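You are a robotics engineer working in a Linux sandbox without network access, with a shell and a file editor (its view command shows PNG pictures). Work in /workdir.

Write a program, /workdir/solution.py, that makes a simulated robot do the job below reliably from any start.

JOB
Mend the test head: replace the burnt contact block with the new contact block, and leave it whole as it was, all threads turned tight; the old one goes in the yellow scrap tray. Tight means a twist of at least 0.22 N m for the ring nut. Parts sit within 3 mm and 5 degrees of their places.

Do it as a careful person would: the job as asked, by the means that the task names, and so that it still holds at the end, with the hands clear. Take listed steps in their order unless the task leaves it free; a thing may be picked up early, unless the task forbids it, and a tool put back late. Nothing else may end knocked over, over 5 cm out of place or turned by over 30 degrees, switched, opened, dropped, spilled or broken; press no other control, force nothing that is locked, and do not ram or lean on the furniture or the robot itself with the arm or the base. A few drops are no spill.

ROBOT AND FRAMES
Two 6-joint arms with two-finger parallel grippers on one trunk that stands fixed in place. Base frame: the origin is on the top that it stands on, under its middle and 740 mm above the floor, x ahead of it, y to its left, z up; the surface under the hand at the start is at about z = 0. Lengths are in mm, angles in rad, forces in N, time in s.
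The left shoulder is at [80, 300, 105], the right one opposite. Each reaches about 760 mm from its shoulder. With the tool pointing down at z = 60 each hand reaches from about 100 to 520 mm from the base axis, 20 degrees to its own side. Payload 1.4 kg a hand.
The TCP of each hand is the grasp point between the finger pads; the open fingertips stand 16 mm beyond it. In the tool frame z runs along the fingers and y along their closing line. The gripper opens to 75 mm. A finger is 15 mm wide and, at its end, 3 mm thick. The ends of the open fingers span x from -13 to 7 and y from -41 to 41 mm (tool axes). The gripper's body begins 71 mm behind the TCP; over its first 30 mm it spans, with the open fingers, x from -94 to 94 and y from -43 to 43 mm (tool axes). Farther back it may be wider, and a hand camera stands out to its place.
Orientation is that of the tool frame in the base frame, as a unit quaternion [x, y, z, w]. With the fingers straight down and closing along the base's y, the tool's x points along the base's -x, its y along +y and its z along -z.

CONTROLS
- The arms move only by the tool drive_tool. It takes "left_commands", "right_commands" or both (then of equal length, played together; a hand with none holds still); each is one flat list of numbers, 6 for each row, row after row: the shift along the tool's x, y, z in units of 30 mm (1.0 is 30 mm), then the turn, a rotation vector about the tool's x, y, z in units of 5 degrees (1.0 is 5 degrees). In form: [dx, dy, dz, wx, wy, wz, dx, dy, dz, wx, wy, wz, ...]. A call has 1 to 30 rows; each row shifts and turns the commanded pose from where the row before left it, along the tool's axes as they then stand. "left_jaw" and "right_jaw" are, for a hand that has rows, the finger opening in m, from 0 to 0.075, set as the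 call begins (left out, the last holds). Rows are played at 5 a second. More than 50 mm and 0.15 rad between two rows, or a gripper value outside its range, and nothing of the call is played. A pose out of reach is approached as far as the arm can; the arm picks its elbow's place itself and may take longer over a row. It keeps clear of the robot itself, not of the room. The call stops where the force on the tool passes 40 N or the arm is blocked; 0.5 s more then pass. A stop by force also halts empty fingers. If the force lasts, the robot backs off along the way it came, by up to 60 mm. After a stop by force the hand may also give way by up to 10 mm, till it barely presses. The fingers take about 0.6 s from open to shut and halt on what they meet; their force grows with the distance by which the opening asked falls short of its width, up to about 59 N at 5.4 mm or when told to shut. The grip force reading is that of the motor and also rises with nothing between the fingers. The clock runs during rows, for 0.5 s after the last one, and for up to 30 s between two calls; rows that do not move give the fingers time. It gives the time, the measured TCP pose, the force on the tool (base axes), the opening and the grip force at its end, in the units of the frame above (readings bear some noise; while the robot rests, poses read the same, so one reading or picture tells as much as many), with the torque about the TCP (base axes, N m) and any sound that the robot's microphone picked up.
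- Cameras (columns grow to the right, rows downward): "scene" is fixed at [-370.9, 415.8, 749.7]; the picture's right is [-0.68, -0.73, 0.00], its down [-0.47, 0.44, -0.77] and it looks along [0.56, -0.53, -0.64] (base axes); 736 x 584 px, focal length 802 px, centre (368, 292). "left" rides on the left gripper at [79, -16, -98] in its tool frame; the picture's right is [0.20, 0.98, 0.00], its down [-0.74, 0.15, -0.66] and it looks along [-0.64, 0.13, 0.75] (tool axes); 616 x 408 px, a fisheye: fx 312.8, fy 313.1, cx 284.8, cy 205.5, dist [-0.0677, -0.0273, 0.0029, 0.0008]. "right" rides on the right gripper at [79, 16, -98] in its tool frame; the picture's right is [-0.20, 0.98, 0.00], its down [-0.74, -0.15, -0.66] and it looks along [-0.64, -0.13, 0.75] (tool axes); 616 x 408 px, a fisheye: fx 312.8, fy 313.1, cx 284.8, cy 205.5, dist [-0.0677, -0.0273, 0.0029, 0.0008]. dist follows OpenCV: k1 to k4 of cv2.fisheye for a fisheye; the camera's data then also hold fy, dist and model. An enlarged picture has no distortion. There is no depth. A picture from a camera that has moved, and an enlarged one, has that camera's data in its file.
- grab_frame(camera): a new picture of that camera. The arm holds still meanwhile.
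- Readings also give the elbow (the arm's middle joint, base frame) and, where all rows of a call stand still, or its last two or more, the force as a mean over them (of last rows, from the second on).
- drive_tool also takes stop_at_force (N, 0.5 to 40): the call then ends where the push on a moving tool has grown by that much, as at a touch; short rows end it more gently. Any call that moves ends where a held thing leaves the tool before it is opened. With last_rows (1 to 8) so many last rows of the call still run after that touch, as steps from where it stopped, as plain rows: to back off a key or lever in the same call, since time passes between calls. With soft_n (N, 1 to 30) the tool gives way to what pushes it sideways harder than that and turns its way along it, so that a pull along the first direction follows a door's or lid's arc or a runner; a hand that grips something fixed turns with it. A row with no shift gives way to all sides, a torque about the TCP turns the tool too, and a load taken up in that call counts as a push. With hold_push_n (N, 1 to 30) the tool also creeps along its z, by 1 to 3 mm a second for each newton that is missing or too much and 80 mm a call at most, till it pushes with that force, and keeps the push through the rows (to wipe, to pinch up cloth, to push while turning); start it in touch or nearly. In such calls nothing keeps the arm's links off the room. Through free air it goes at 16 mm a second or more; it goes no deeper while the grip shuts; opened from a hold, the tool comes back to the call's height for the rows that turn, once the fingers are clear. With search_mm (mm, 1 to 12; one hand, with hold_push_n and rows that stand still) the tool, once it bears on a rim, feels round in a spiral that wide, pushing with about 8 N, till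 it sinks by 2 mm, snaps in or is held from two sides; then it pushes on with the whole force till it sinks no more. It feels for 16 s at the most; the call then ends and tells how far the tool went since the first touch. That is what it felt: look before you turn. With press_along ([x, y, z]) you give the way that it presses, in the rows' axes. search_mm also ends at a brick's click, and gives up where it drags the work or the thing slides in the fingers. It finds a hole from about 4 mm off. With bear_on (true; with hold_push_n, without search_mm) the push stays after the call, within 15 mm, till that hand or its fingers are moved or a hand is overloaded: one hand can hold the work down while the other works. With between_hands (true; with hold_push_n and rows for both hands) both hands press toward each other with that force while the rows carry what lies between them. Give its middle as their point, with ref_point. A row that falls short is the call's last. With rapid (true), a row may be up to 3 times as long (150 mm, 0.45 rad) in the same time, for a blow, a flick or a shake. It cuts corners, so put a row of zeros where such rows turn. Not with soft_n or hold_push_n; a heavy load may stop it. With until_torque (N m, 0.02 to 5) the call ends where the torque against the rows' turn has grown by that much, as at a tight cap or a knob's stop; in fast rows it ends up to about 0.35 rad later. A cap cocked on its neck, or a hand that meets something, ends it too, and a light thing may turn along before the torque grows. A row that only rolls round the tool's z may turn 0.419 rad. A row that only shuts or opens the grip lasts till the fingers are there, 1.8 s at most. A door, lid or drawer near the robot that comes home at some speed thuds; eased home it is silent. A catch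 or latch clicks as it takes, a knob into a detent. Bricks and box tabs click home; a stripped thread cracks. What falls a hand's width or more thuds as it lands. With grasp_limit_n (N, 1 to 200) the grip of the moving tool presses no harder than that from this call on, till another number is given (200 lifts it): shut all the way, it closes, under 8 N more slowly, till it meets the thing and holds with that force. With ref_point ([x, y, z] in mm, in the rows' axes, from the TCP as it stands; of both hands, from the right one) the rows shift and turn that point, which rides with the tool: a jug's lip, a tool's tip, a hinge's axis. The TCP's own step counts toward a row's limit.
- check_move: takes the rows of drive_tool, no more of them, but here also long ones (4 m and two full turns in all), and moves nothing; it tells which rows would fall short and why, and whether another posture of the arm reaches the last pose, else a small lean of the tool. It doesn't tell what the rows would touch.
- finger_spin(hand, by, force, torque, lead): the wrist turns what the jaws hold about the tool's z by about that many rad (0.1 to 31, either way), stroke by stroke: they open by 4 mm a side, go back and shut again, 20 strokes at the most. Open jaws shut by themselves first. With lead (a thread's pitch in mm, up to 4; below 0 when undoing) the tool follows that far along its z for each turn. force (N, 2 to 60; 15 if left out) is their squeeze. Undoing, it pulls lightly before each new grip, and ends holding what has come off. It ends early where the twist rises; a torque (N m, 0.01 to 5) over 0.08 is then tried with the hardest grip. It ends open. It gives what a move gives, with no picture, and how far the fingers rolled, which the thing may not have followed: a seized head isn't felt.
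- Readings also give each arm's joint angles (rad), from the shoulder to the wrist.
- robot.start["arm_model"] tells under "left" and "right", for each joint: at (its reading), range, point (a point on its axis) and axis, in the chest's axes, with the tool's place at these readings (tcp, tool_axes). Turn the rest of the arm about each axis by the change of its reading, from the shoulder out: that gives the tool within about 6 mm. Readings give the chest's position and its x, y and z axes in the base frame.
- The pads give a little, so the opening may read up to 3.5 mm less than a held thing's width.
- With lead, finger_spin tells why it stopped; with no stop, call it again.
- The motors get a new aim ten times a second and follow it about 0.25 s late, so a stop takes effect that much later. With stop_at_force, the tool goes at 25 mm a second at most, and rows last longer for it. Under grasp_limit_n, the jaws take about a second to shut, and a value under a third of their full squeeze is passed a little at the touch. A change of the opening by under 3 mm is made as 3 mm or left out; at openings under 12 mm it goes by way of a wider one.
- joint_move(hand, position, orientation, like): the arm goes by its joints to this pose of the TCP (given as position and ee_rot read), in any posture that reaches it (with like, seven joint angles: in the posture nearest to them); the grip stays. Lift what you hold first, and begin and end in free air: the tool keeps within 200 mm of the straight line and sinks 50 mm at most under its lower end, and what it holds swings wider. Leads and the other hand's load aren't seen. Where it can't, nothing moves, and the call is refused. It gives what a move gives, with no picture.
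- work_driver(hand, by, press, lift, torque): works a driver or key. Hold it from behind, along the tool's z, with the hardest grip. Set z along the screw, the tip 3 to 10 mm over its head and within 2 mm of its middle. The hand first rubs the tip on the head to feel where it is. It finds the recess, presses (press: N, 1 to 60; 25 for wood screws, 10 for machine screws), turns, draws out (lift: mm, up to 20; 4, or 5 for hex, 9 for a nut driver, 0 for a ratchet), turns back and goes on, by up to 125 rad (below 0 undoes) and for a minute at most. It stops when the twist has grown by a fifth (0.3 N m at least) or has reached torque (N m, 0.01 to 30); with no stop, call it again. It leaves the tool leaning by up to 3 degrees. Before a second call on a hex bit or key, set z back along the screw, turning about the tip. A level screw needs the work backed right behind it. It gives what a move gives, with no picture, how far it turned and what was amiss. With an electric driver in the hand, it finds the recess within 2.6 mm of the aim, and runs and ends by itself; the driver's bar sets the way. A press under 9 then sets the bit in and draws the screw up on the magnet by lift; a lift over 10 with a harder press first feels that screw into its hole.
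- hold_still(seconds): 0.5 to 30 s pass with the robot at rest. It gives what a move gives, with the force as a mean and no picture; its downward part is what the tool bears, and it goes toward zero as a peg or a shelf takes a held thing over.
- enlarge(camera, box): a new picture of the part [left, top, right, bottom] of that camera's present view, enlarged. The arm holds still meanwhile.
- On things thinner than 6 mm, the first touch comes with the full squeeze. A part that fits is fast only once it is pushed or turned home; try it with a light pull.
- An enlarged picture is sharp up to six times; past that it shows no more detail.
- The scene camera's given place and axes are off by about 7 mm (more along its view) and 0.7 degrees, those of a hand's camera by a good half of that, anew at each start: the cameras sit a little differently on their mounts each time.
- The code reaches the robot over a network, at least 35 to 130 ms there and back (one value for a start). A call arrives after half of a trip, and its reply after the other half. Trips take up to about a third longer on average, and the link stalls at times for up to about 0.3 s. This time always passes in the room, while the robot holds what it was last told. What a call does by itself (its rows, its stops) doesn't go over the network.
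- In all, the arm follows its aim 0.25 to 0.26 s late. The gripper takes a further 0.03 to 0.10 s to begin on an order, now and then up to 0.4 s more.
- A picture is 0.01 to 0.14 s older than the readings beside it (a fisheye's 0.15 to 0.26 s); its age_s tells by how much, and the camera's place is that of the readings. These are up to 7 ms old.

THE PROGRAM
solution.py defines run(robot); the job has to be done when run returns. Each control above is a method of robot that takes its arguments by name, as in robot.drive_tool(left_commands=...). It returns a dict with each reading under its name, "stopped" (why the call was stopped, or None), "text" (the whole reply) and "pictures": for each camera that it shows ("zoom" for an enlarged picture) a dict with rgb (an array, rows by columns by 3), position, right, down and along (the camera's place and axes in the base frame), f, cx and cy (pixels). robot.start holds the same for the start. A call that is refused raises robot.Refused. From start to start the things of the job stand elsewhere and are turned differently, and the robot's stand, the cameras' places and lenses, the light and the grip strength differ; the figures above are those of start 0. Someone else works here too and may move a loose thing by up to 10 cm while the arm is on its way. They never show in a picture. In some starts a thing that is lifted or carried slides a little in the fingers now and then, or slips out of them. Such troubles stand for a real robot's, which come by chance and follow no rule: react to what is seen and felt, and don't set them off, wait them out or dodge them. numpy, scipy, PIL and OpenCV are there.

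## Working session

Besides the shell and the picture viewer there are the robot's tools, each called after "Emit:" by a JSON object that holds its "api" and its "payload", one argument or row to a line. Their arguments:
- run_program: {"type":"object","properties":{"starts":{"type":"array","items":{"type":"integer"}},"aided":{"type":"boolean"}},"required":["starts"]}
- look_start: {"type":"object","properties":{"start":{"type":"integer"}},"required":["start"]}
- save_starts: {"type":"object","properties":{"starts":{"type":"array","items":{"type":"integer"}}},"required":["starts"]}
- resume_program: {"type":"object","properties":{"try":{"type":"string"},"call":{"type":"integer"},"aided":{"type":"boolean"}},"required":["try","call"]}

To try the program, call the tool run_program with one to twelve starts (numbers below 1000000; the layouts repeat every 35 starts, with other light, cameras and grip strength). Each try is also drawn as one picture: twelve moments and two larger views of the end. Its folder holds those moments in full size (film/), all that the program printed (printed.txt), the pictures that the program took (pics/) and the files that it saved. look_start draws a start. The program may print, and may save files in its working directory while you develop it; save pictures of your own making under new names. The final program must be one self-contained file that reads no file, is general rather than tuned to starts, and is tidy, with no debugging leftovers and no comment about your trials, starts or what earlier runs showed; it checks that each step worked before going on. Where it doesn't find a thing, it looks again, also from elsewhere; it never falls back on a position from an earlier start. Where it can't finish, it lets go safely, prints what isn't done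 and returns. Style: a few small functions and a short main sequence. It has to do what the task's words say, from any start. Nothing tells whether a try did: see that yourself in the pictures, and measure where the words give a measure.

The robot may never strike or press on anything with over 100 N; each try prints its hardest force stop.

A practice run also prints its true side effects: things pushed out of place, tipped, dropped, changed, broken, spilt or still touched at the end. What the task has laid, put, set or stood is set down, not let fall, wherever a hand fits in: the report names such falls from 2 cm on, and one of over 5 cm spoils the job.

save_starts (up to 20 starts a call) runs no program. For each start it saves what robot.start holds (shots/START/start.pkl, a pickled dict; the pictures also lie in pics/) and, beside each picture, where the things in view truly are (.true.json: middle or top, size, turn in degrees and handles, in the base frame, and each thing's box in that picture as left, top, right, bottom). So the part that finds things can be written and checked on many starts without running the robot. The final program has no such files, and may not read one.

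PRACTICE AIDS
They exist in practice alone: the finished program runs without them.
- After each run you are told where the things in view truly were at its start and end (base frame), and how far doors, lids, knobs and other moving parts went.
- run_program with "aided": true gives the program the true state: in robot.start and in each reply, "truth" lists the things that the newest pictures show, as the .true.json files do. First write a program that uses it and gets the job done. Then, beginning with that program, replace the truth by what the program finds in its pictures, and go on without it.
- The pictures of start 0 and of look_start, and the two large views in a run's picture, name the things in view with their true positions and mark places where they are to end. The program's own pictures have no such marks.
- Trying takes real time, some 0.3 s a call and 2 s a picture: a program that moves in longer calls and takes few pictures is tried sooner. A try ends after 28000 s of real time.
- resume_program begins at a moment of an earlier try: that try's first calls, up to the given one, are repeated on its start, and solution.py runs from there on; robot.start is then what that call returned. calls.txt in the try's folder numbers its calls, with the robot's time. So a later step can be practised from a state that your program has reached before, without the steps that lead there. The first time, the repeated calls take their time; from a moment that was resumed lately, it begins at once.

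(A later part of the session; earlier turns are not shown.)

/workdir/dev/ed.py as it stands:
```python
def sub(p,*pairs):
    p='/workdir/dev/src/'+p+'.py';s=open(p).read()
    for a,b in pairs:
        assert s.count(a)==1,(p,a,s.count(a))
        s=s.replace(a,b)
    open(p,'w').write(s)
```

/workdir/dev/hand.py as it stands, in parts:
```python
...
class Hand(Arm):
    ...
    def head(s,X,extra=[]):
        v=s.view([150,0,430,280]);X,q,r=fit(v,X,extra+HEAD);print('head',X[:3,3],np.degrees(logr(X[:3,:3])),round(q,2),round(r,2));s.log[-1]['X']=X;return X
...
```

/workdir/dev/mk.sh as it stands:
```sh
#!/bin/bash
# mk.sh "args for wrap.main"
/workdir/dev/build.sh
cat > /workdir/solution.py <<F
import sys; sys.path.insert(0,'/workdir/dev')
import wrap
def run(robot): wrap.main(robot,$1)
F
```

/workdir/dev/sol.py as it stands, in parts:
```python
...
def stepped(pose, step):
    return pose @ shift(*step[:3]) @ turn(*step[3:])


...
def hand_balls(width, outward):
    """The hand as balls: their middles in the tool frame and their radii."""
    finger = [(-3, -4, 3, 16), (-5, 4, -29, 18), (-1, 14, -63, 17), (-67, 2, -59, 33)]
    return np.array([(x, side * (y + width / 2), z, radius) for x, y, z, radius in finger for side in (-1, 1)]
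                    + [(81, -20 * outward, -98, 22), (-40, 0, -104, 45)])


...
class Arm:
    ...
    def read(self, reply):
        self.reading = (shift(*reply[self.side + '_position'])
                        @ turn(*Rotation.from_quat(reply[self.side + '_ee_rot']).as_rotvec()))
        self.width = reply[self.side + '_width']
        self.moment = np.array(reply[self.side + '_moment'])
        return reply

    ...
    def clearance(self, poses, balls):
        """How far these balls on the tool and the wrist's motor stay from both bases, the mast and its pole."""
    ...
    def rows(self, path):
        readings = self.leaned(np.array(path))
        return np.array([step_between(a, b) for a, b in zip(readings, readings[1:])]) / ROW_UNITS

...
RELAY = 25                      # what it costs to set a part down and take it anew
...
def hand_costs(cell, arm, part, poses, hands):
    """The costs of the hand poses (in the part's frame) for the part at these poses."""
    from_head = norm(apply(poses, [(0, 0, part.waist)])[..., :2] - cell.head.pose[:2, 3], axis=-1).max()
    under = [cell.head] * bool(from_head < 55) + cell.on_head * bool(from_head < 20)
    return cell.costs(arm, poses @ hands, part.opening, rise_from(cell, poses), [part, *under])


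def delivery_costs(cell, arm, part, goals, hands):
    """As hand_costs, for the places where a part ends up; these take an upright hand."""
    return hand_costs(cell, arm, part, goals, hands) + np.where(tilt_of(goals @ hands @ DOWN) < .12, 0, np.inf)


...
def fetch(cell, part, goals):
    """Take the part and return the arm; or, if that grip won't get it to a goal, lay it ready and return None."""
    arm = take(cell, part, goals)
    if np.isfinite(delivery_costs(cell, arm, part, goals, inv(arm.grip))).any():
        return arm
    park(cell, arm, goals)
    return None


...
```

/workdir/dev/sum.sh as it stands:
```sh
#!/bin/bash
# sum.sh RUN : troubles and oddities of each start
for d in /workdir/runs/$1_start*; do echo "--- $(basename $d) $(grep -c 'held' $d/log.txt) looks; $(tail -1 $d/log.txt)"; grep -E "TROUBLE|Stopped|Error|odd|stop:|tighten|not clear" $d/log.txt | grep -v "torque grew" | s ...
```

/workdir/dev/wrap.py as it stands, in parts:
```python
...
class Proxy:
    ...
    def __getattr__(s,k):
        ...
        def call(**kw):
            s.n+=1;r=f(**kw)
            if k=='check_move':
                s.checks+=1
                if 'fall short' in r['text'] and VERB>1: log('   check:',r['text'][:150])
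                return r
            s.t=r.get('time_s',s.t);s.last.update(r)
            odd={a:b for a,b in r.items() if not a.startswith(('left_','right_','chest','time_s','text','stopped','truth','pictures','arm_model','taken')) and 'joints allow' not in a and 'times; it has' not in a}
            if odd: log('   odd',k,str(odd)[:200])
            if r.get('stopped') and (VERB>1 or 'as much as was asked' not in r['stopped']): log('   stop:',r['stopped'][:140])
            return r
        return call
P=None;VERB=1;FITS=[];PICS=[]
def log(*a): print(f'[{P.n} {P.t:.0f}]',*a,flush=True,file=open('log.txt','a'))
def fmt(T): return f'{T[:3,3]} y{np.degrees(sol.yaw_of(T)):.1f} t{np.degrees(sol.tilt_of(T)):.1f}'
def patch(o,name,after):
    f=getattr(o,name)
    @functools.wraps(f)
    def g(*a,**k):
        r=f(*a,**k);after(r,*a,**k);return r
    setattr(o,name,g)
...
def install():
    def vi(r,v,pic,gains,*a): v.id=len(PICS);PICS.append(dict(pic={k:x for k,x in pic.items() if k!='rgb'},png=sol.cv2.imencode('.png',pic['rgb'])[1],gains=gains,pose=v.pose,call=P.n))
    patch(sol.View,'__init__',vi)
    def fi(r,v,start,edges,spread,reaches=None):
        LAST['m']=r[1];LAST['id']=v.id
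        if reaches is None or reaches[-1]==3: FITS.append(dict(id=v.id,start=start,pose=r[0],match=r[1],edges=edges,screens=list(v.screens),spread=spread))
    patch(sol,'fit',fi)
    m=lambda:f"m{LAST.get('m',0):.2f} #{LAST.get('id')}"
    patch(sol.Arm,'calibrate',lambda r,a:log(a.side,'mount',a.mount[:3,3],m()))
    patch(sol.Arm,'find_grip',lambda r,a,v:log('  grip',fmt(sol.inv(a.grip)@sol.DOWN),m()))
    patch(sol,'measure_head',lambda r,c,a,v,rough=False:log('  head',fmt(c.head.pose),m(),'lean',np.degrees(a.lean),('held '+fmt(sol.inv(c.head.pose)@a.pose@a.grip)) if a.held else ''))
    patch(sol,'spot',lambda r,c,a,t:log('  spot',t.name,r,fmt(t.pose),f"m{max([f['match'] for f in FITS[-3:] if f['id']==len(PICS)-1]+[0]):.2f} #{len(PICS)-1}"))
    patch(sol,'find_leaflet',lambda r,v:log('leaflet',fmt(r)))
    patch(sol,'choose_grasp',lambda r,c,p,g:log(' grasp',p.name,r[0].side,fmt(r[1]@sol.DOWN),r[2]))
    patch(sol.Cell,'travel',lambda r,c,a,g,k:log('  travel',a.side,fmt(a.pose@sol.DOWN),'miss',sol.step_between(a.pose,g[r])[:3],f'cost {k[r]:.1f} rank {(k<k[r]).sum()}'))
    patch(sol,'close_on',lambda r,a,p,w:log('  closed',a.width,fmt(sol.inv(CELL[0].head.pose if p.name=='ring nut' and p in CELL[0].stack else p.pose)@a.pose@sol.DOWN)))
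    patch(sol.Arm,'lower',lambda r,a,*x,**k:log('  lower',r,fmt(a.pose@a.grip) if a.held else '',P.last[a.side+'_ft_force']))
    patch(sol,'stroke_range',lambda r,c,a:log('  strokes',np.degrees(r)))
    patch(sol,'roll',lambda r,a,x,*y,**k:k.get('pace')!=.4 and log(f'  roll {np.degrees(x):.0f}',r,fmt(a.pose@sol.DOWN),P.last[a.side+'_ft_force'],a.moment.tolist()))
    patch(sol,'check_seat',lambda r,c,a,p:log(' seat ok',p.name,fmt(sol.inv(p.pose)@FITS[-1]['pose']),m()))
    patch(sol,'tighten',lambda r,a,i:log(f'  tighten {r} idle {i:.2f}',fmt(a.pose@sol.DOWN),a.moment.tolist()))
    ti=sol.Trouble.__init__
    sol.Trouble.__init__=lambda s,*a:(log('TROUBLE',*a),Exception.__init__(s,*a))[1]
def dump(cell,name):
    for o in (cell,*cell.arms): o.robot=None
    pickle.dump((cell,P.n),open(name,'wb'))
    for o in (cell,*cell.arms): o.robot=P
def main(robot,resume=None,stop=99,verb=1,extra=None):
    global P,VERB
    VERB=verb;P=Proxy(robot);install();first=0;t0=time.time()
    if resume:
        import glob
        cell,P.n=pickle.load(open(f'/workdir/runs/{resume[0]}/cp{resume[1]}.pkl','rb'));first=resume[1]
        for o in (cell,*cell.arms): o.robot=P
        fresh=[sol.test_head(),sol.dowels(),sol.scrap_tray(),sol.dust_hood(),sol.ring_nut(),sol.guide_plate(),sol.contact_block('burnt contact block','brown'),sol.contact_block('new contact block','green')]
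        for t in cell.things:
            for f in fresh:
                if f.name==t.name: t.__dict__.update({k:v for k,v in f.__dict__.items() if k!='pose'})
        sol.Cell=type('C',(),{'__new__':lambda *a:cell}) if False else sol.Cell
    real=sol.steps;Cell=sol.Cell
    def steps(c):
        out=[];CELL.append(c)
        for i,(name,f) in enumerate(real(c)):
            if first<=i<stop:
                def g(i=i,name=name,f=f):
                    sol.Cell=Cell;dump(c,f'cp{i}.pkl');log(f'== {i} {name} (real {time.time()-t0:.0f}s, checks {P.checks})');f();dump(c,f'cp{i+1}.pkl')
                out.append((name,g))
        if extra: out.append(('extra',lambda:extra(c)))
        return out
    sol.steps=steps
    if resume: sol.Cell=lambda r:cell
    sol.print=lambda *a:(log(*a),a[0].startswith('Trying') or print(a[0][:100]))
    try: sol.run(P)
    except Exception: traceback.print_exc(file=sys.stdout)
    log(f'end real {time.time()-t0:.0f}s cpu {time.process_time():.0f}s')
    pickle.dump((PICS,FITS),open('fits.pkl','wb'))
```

```bash
cd /workdir/dev; python3 - <<'E'
from ed import sub
sub('f_steps',("""    \"\"\"As hand_costs, for the places where a part ends up; these take an upright hand.\"\"\"
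    return hand_costs(cell, arm, part, goals, hands) + np.where""","""    \"\"\"As hand_costs, for the places where a part ends up; these take an upright hand and more room.\"\"\"
    return 2 * hand_costs(cell, arm, part, goals, hands) + np.where"""),
("if np.isfinite(delivery_costs(cell, arm, part, goals, inv(arm.grip))).any():","if delivery_costs(cell, arm, part, goals, inv(arm.grip)).min() < RELAY + 5:"))
s=open('wrap.py').read()
s=s.replace("fmt(r[1]@sol.DOWN),r[2]))","fmt(r[1]@sol.DOWN),f'clear {r[0].clearance(p.pose@r[1],sol.hand_balls(p.opening,r[0].outward)):.0f}'))")
s=s.replace("patch(sol.Cell,'travel'","patch(sol.Cell,'go'")
s=s.replace("""f"m{max([f['match'] for f in FITS[-3:] if f['id']==len(PICS)-1]+[0]):.2f} #""","""f"m{max([f['match'] for f in FITS[-15:] if f['pose'] is t.pose]+[0]):.2f} #""")
s=s.replace("""            s.n+=1;r=f(**kw)
""","""            if k=='drive_tool' and SLIP and CELL: kw=slip(s,kw)
            s.n+=1;r=f(**kw)
""")
s=s.replace("P=None;VERB=1;","""def slip(s,kw):
    \"\"\"practice: let the held part go at a random moment\"\"\"
    cell=CELL[0];arm=next((a for a in cell.arms if a.held and a.side+'_commands' in kw),None)
    if not arm or SLIPS.get((STEP[0]),0)>=SLIP[2]: return kw
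    key=arm.side+'_commands';rows=np.reshape(kw[key],(-1,6));pose=arm.pose
    for i,row in enumerate(rows):
        pose=sol.stepped(pose,row*sol.ROW_UNITS);d=np.linalg.norm(pose[:2,3]-cell.head.pose[:2,3])
        if RNG[0].random()<.2*(SLIP[1] if 8<d<85 else SLIP[0]): break
    else: return kw
    SLIPS[STEP[0]]=SLIPS.get(STEP[0],0)+1
    if i: s.n+=1;s.r.drive_tool(**{**kw,key:rows[:i].ravel().tolist()})
    s.n+=1;r=s.r.drive_tool(**{key:rows[i:i+2].ravel().tolist(),arm.side+'_jaw':min(arm.width+10,75)/1000})
    arm.read(r);log('INJECT',arm.held.name,fmt(sol.inv(cell.head.pose)@arm.pose@arm.grip))
    return {key:[0.]*12,arm.side+'_jaw':0.}
SLIP=None;SLIPS={};STEP=[0];RNG=[]
P=None;VERB=1;""")
s=s.replace("def main(robot,resume=None,stop=99,verb=1,extra=None):\n    global P,VERB\n","def main(robot,resume=None,stop=99,verb=1,extra=None,inject=None,seed=0):\n    global P,VERB,SLIP\n    SLIP=inject;RNG.append(np.random.default_rng(seed+int(abs(sum(robot.start['left_position']))*10)))\n")
s=s.replace("sol.Cell=Cell;dump(c","STEP[0]=i;sol.Cell=Cell;dump(c")
s=s.replace("""        sol.Cell=type('C',(),{'__new__':lambda *a:cell}) if False else sol.Cell
""","""        cell.__dict__.setdefault('failed_grasps',[])
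""")
open('wrap.py','w').write(s)
E
sed -i 's/TROUBLE|Stopped/INJECT|TROUBLE|Stopped/' sum.sh; ./mk.sh "verb=1"; python3 -m pyflakes sol.py 2>&1 | head; python3 t7.py 12 24
```

```text
python3.13: No module named pyflakes
12 |l -45 t0 c1.0 |l -15 t0 c0.5 [241.] |l -15 t0 c0.4 |l 0 t0 c0.4>1.2 @[103. 509.] |l 90 t0 c0.2>34.4 2s
24 |r 45 t0 c1.0 |r 15 t0 c0.5 [241.] |r 15 t0 c0.4 |r 0 t0 c0.4>0.5 @[ 34. -78.] |r 180 t30 c5.4>inf 2s
```

Emit:
{"api": "run_program", "payload": {
  "starts": [16,24,33,1,0,4]
}}

```text
start 16: the program ran to its end; ended at 567 s after 428 calls; force stops 0; side effects: none; picture: runs/029_start16/film.png
truly, at the start (base frame, mm): new contact block middle [12.0, 100.0, 10.0], turned 53.0 degrees; dust hood middle [175.0, -100.0, 66.0], turned -90.0 degrees; yellow scrap tray top [256.0, -282.0, 4.0], turned -128.0 degrees; yellow scrap tray middle [256.0, -282.0, 11.0], turned -128.0 degrees; leaflet middle [455.0, -138.0, 133.0], turned -93.0 degrees; nest plate middle [455.0, -540.0, 9.0], turned -95.0 degrees; antistatic pad middle [155.0, 120.0, 4.0], turned -90.0 degrees
truly, at the end (base frame, mm): guide plate middle [175.0, -100.0, 62.0], turned -90.0 degrees; dust hood middle [175.0, -102.0, 66.0], turned -90.0 degrees; ring nut middle [175.0, -100.0, 53.0], turned -153.0 degrees; burnt contact block middle [256.0, -277.0, 14.0], turned 113.0 degrees; yellow scrap tray top [255.0, -282.0, 4.0], turned -128.0 degrees; yellow scrap tray middle [255.0, -282.0, 11.0], turned -128.0 degrees; nest plate middle [455.0, -540.0, 9.0], turned -95.0 degrees; leaflet middle [455.0, -138.0, 133.0], turned -93.0 degrees; antistatic pad middle [155.0, 120.0, 4.0], turned -90.0 degrees
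The test head is mended.

start 24: the program ran to its end; ended at 370 s after 299 calls; force stops 0; side effects: none; picture: runs/029_start24/film.png
truly, at the start (base frame, mm): new contact block middle [34.0, -78.0, 10.0], turned -150.0 degrees; dust hood middle [175.0, -200.0, 66.0], turned -90.0 degrees; yellow scrap tray top [189.0, -502.0, 4.0], turned -71.0 degrees; leaflet middle [470.0, -276.0, 133.0], turned -72.0 degrees; yellow scrap tray middle [189.0, -502.0, 11.0], turned -71.0 degrees; antistatic pad middle [155.0, 20.0, 4.0], turned -90.0 degrees; nest plate middle [455.0, -640.0, 9.0], turned -95.0 degrees
truly, at the end (base frame, mm): new contact block middle [158.0, -337.0, 12.0], turned 87.0 degrees; guide plate middle [19.0, -562.0, 6.0], turned 90.0 degrees; dust hood middle [278.0, -361.0, 32.0], turned -120.0 degrees; ring nut middle [238.0, -1.0, 16.0], turned 36.0 degrees; burnt contact block middle [184.0, -500.0, 14.0], turned -102.0 degrees; yellow scrap tray top [189.0, -502.0, 4.0], turned -71.0 degrees; yellow scrap tray middle [189.0, -502.0, 11.0], turned -71.0 degrees; leaflet middle [470.0, -276.0, 133.0], turned -72.0 degrees; nest plate middle [455.0, -640.0, 9.0], turned -95.0 degrees; antistatic pad middle [155.0, 20.0, 4.0], turned -90.0 degrees
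Stopped: the new contact block could not be brought to its place. Not done: put on the new contact b

start 33: the program ran to its end; ended at 538 s after 529 calls; force stops 0; side effects: none; picture: runs/029_start33/film.png
truly, at the start (base frame, mm): new contact block middle [9.0, 174.0, 18.0], turned 6.0 degrees; dust hood middle [125.0, 50.0, 66.0], turned -90.0 degrees; yellow scrap tray top [133.0, -136.0, 4.0], turned -90.0 degrees; nest plate middle [405.0, -390.0, 9.0], turned -95.0 degrees; leaflet middle [441.0, 39.0, 133.0], turned -72.0 degrees; yellow scrap tray middle [133.0, -136.0, 11.0], turned -90.0 degrees
truly, at the end (base frame, mm): new contact block middle [9.0, 174.0, 18.0], turned 6.0 degrees; guide plate middle [253.0, 37.0, 6.0], turned -57.0 degrees; dust hood middle [317.0, 361.0, 32.0], turned 93.0 degrees; ring nut middle [257.0, 483.0, 16.0], turned 5.0 degrees; burnt contact block middle [134.0, -134.0, 14.0], turned 28.0 degrees; yellow scrap tray top [133.0, -136.0, 4.0], turned -90.0 degrees; nest plate middle [405.0, -390.0, 9.0], turned -95.0 degrees; yellow scrap tray middle [133.0, -136.0, 11.0], turned -90.0 degrees; antistatic pad middle [-23.0, 151.0, 4.0], turned -123.0 degrees; leaflet middle [441.0, 39.0, 133.0], turned -72.0 degrees
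Stopped: the new contact block could not be brought to its place. Not done: put on the new contact b

start 1: the program ran to its end; ended at 453 s after 340 calls; force stops 0; side effects: none; picture: runs/029_start1/film.png
truly, at the start (base frame, mm): new contact block middle [22.0, 117.0, 10.0], turned -91.0 degrees; dust hood middle [175.0, 50.0, 66.0], turned -90.0 degrees; yellow scrap tray top [106.0, -156.0, 4.0], turned -104.0 degrees; nest plate middle [455.0, -390.0, 9.0], turned -95.0 degrees; antistatic pad middle [155.0, 270.0, 4.0], turned -90.0 degrees; leaflet middle [471.0, -22.0, 133.0], turned -79.0 degrees; yellow scrap tray middle [106.0, -156.0, 11.0], turned -104.0 degrees
truly, at the end (base frame, mm): dust hood middle [174.0, 51.0, 66.0], turned -91.0 degrees; ring nut middle [175.0, 50.0, 53.0], turned -146.0 degrees; burnt contact block middle [106.0, -157.0, 14.0], turned -71.0 degrees; yellow scrap tray top [106.0, -156.0, 4.0], turned -104.0 degrees; antistatic pad middle [155.0, 270.0, 4.0], turned -90.0 degrees; nest plate middle [455.0, -390.0, 9.0], turned -95.0 degrees; yellow scrap tray middle [106.0, -156.0, 11.0], turned -104.0 degrees
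The test head is mended.

start 0: the program ran to its end; ended at 539 s after 423 calls; force stops 0; side effects: none; picture: runs/029_start0/film.png
truly, at the start (base frame, mm): new contact block middle [186.0, 132.0, 10.0], turned 36.0 degrees; dust hood middle [125.0, -50.0, 66.0], turned -90.0 degrees; yellow scrap tray top [261.0, -320.0, 4.0], turned -129.0 degrees; yellow scrap tray middle [261.0, -320.0, 11.0], turned -129.0 degrees; nest plate middle [405.0, -490.0, 9.0], turned -96.0 degrees; leaflet middle [413.0, 54.0, 133.0], turned -78.0 degrees; antistatic pad middle [105.0, 170.0, 4.0], turned -90.0 degrees
truly, at the end (base frame, mm): new contact block middle [125.0, -50.0, 54.0], turned -90.0 degrees; dust hood middle [123.0, -51.0, 66.0], turned -93.0 degrees; ring nut middle [125.0, -50.0, 53.0], turned -109.0 degrees; burnt contact block middle [259.0, -320.0, 14.0], turned 111.0 degrees; yellow scrap tray top [261.0, -320.0, 4.0], turned -129.0 degrees; yellow scrap tray middle [261.0, -320.0, 11.0], turned -129.0 degrees; nest plate middle [405.0, -490.0, 9.0], turned -96.0 degrees; antistatic pad middle [105.0, 170.0, 4.0], turned -90.0 degrees; leaflet middle [413.0, 54.0, 133.0], turned -78.0 degrees
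The test head is mended.

start 4: the program ran to its end; ended at 677 s after 548 calls; force stops 0; side effects: none; picture: runs/029_start4/film.png
truly, at the start (base frame, mm): new contact block middle [58.0, 115.0, 10.0], turned -30.0 degrees; dust hood middle [175.0, 200.0, 66.0], turned -90.0 degrees; yellow scrap tray top [218.0, -66.0, 4.0], turned -69.0 degrees; nest plate middle [455.0, -240.0, 9.0], turned -95.0 degrees; leaflet middle [430.0, 196.0, 133.0], turned -87.0 degrees; antistatic pad middle [155.0, 420.0, 4.0], turned -90.0 degrees; yellow scrap tray middle [218.0, -66.0, 11.0], turned -69.0 degrees
truly, at the end (base frame, mm): new contact block middle [300.0, -213.0, 10.0], turned -92.0 degrees; guide plate middle [205.0, 64.0, 6.0], turned -180.0 degrees; dust hood middle [237.0, 495.0, 32.0], turned -61.0 degrees; ring nut middle [120.0, 553.0, 16.0], turned 66.0 degrees; burnt contact block middle [219.0, -67.0, 14.0], turned 111.0 degrees; yellow scrap tray top [218.0, -66.0, 4.0], turned -69.0 degrees; antistatic pad middle [155.0, 420.0, 4.0], turned -90.0 degrees; leaflet middle [430.0, 196.0, 133.0], turned -87.0 degrees; nest plate middle [455.0, -240.0, 9.0], turned -95.0 degrees; yellow scrap tray middle [218.0, -66.0, 11.0], turned -69.0 degrees
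Stopped: the new contact block could not be brought to its place. Not done: put on the new contact b
```

```bash
cd /workdir/dev; ./sum.sh 029 7 120 | grep -v "meet the"; for s in 24 33 4; do echo; sed -n '/== 5/,$p' ../runs/029_start$s/log.txt | grep -v "^Trying\|Trying again" | cut -c1-150 | head -22; done
```

```text
--- 029_start0 21 looks; [423 539] end real 729s cpu 19s
[382 487]   tighten True idle 0.05 [110.1 -29.4  73.6] y60.2 t0.2 [-0.15, -0.14, 0.51]
--- 029_start1 13 looks; [340 453] end real 538s cpu 16s
[298 401]   tighten True idle 0.05 [169.5  51.   70.7] y-48.4 t0.6 [0.13, -0.07, 0.43]
--- 029_start16 18 looks; [428 567] end real 738s cpu 20s
[385 511]   tighten True idle 0.04 [ 171.9 -112.    74.4] y-142.0 t0.2 [0.04, 0.08, 0.46]
--- 029_start24 1 looks; [299 370] end real 453s cpu 25s
[211 269] TROUBLE the new contact block is not where it should be in the hand
[240 304]    stop: stopped in row 17 (right hand): the held thing left the tool; the commanded pose is now the measured 
[240 304] TROUBLE the new contact block has left the fingers
[246 310] TROUBLE no hand can take the new contact block
--- 029_start33 0 looks; [529 531] end real 668s cpu 75s
[143 199] TROUBLE the fingers did not close on the burnt contact block
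[201 255] TROUBLE no hand can take the new contact block
[225 277] TROUBLE no hand can take the new contact block
[249 298] TROUBLE no hand can take the new contact block
[273 319] TROUBLE no hand can take the new contact block
[297 340] TROUBLE no hand can take the new contact block
[321 362] TROUBLE no hand can take the new contact block
--- 029_start4 0 looks; [548 677] end real 803s cpu 27s
[545 669] Stopped: the new contact block could not be brought to its place. Not done: put on the new contact block, put 

[158 202] == 5 put on the new contact block (real 282s, checks 24)
[161 210]   travel right [ 35.4 -83.   90.7] y36.7 t0.7 miss [ 1.8  1.4 -4.3] cost 2.7 rank 0
[165 211]  grasp new contact block right [ 4.4  0.1 19.5] y180.0 t30.0 clear 13
[167 216]   travel right [ 41.6 -84.3  57.5] y120.8 t30.6 miss [1.3 0.1 2.4] cost 0.0 rank 0
[169 217]   spot new contact block True [ 36.2 -76.4  -0.3] y-60.1 t1.0 m0.96 #20
[176 224]   closed 33.0 [ 4.7  0.8 20.2] y179.8 t30.2
[179 232]   travel right [ 294.9 -457.9   51.1] y-0.4 t30.0 miss [ 0.3 -2.9  1.3] cost 4.7 rank 0
[181 233]   grip [ 3.9 -0.1 19.6] y-179.9 t31.0 m0.52 #21
[183 236]   lower True [ 301.7 -461.8   -2.1] y179.9 t0.5 [0.3, -0.5, 0.5]
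[188 243]   travel right [ 301.2 -462.3   97.9] y-33.5 t1.0 miss [-0.1  0.6  5. ] cost 0.4 rank 0
[192 244]  grasp new contact block right [ 0.   0.2 17.9] y90.0 t0.0 clear 175
[195 249]   travel right [ 302.5 -462.2   48.7] y-89.7 t3.3 miss [-0.2 -3.2 -0.8] cost 0.0 rank 0
[197 250]   spot new contact block True [ 296.6 -463.2   -2.4] y179.7 t2.6 m0.93 #23
[205 258]   closed 23.5 [-5.4  2.1 18.8] y89.7 t1.5
[209 268]   travel right [ 171.4 -199.2  103. ] y89.8 t0.6 miss [0.5 1.  0.6] cost 0.5 rank 0
[211 269]   grip [-5.4  2.1 18.8] y89.7 t1.5 m0.34 #24
[211 269] TROUBLE the new contact block is not where it should be in the hand
[213 275]   travel right [ 299.6 -456.3   51.9] y29.7 t1.2 miss [-0.6  1.9  3.6] cost 3.9 rank 0
[215 276]   grip [-5.4  2.1 18.8] y89.7 t1.5 m0.35 #25
[217 279]   lower True [ 298.7 -460.3    1.9] y-59.9 t0.4 [-0.3, -0.4, 1.4]
[222 286]   travel right [ 299.3 -460.3   96.3] y-33.7 t0.5 miss [ 0.5 -0.3 -0.6] cost 0.4 rank 0
[226 287]  grasp new contact block right [ 0.1 -0.  18.5] y0.0 t0.0 clear 138

[175 240] == 5 put on the new contact block (real 295s, checks 28)
[178 247]   travel left [  2.  186.4  96.6] y-97.1 t1.0 miss [ 2.  -0.3  1.6] cost 0.9 rank 0
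[182 255]   travel left [254.2 431.2 134.7] y34.1 t0.4 miss [-0.6  1.4 -0.3] cost 0.8 rank 0
[201 255] TROUBLE no hand can take the new contact block
[203 269]   travel left [ 28.9 184.7 104.9] y-86.2 t0.5 miss [-4.7 -3.5  0.5] cost 0.9 rank 0
[207 277]   travel left [249.2 429.4 130.6] y34.2 t0.6 miss [-5.8  0.  -4.4] cost 0.8 rank 0
[225 277] TROUBLE no hand can take the new contact block
[227 290]   travel left [ 26.3 185.5 106.2] y-87.2 t0.7 miss [-2.3 -3.7  1.2] cost 1.0 rank 0
[231 298]   travel left [252.8 427.6 134.1] y34.2 t0.7 miss [-3.8  3.6 -1. ] cost 0.8 rank 0
[249 298] TROUBLE no hand can take the new contact block
[251 311]   travel left [ 27.1 188.  104.3] y-87.3 t0.5 miss [-5.1 -4.1 -0.6] cost 1.0 rank 0
[255 319]   travel left [250.6 426.5 132.8] y34.1 t0.3 miss [-6.2  3.2 -2.2] cost 0.8 rank 0
[273 319] TROUBLE no hand can take the new contact block
[275 332]   travel left [ 26.3 187.5 105.6] y-86.7 t0.5 miss [-5.  -3.2  1.4] cost 1.0 rank 0
[279 340]   travel left [253.7 427.6 133. ] y34.0 t0.5 miss [-3.   4.1 -2. ] cost 0.8 rank 0
[297 340] TROUBLE no hand can take the new contact block
[299 354]   travel left [ 26.1 184.5 102.7] y-87.0 t0.6 miss [-1.7 -3.1 -2.1] cost 1.0 rank 0
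[303 362]   travel left [252.  429.4 130.6] y34.0 t0.6 miss [-3.4  1.6 -4.4] cost 0.8 rank 0
[321 362] TROUBLE no hand can take the new contact block
[323 375]   travel left [ 26.3 186.2 106.3] y-87.4 t0.6 miss [-3.2 -3.3  0.9] cost 1.0 rank 0
[327 383]   travel left [253.3 429.3 134. ] y34.3 t0.6 miss [-2.4  2.4 -1. ] cost 0.8 rank 0
[346 383] TROUBLE no hand can take the new contact block

[155 208] == 5 put on the new contact block (real 290s, checks 25)
[158 215]   travel left [ 47.4 101.8  97.3] y-53.8 t0.8 miss [2.3 2.2 2.3] cost 1.0 rank 0
[163 222]   travel left [253.9 436.3 134.7] y34.4 t0.5 miss [ 2.  -3.  -0.3] cost 0.6 rank 0
[167 222]  grasp new contact block right [-3.  -0.4 17.4] y0.0 t15.0 clear 10
[171 233]   travel right [ 6.8 81.7 46.4] y61.9 t7.5 miss [ 0.   1.  -3.3] cost 0.0 rank 0
[173 234]   spot new contact block True [ -8.1 104.3   5.1] y61.7 t4.2 m0.98 #20
[179 244]   travel right [ 252.3 -433.5  131.3] y-34.4 t0.6 miss [-0.9  1.6 -3.7] cost 0.7 rank 0
[183 244]  grasp new contact block right [ 0.2 -0.9 19.2] y90.0 t7.5 clear 10
[186 254]   travel right [ -4.9 102.5  66.1] y151.7 t11.4 miss [-0.2  0.9  7. ] cost 0.0 rank 0
[188 255]   spot new contact block True [-13.1 112.5   5.3] y62.6 t6.0 m0.87 #21
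[196 264]   closed 23.6 [-1.8 -1.  18.8] y90.3 t7.5
[199 271]   travel right [ 298.9 -197.3   51.9] y90.0 t8.8 miss [4.2 0.7 2.5] cost 28.9 rank 0
[201 272]   grip [-1.9  2.  18.9] y90.6 t8.1 m0.90 #22
[203 275]   lower True [ 299.6 -200.8    0.1] y-0.1 t0.3 [0.7, 0.3, 0.5]
[208 283]   travel right [ 300.6 -198.3   98.9] y23.0 t0.7 miss [ 2.  -1.9  3.8] cost 0.4 rank 0
[211 284]  grasp new contact block right [ 0.3  0.2 19. ] y90.0 t0.0 clear 133
[213 289]   travel right [ 303.7 -205.1   52.2] y89.1 t4.1 miss [-2.5  1.6  0.8] cost 0.0 rank 0
[215 290]   spot new contact block True [ 301.5 -197.1   -1.4] y0.8 t5.0 m0.99 #24
[223 298]   closed 23.6 [-0.5 -0.5 17.8] y90.1 t0.3
[226 302]   travel right [ 302.  -198.9   54.4] y90.2 t1.0 miss [1.7 2.6 6.6] cost 28.9 rank 0
[228 303]   grip [-1.9  1.8 18.5] y90.3 t0.6 m0.89 #25
[230 306]   lower True [ 300.  -201.    -2.2] y-0.2 t0.2 [-0.6, -0.7, 0.8]
```

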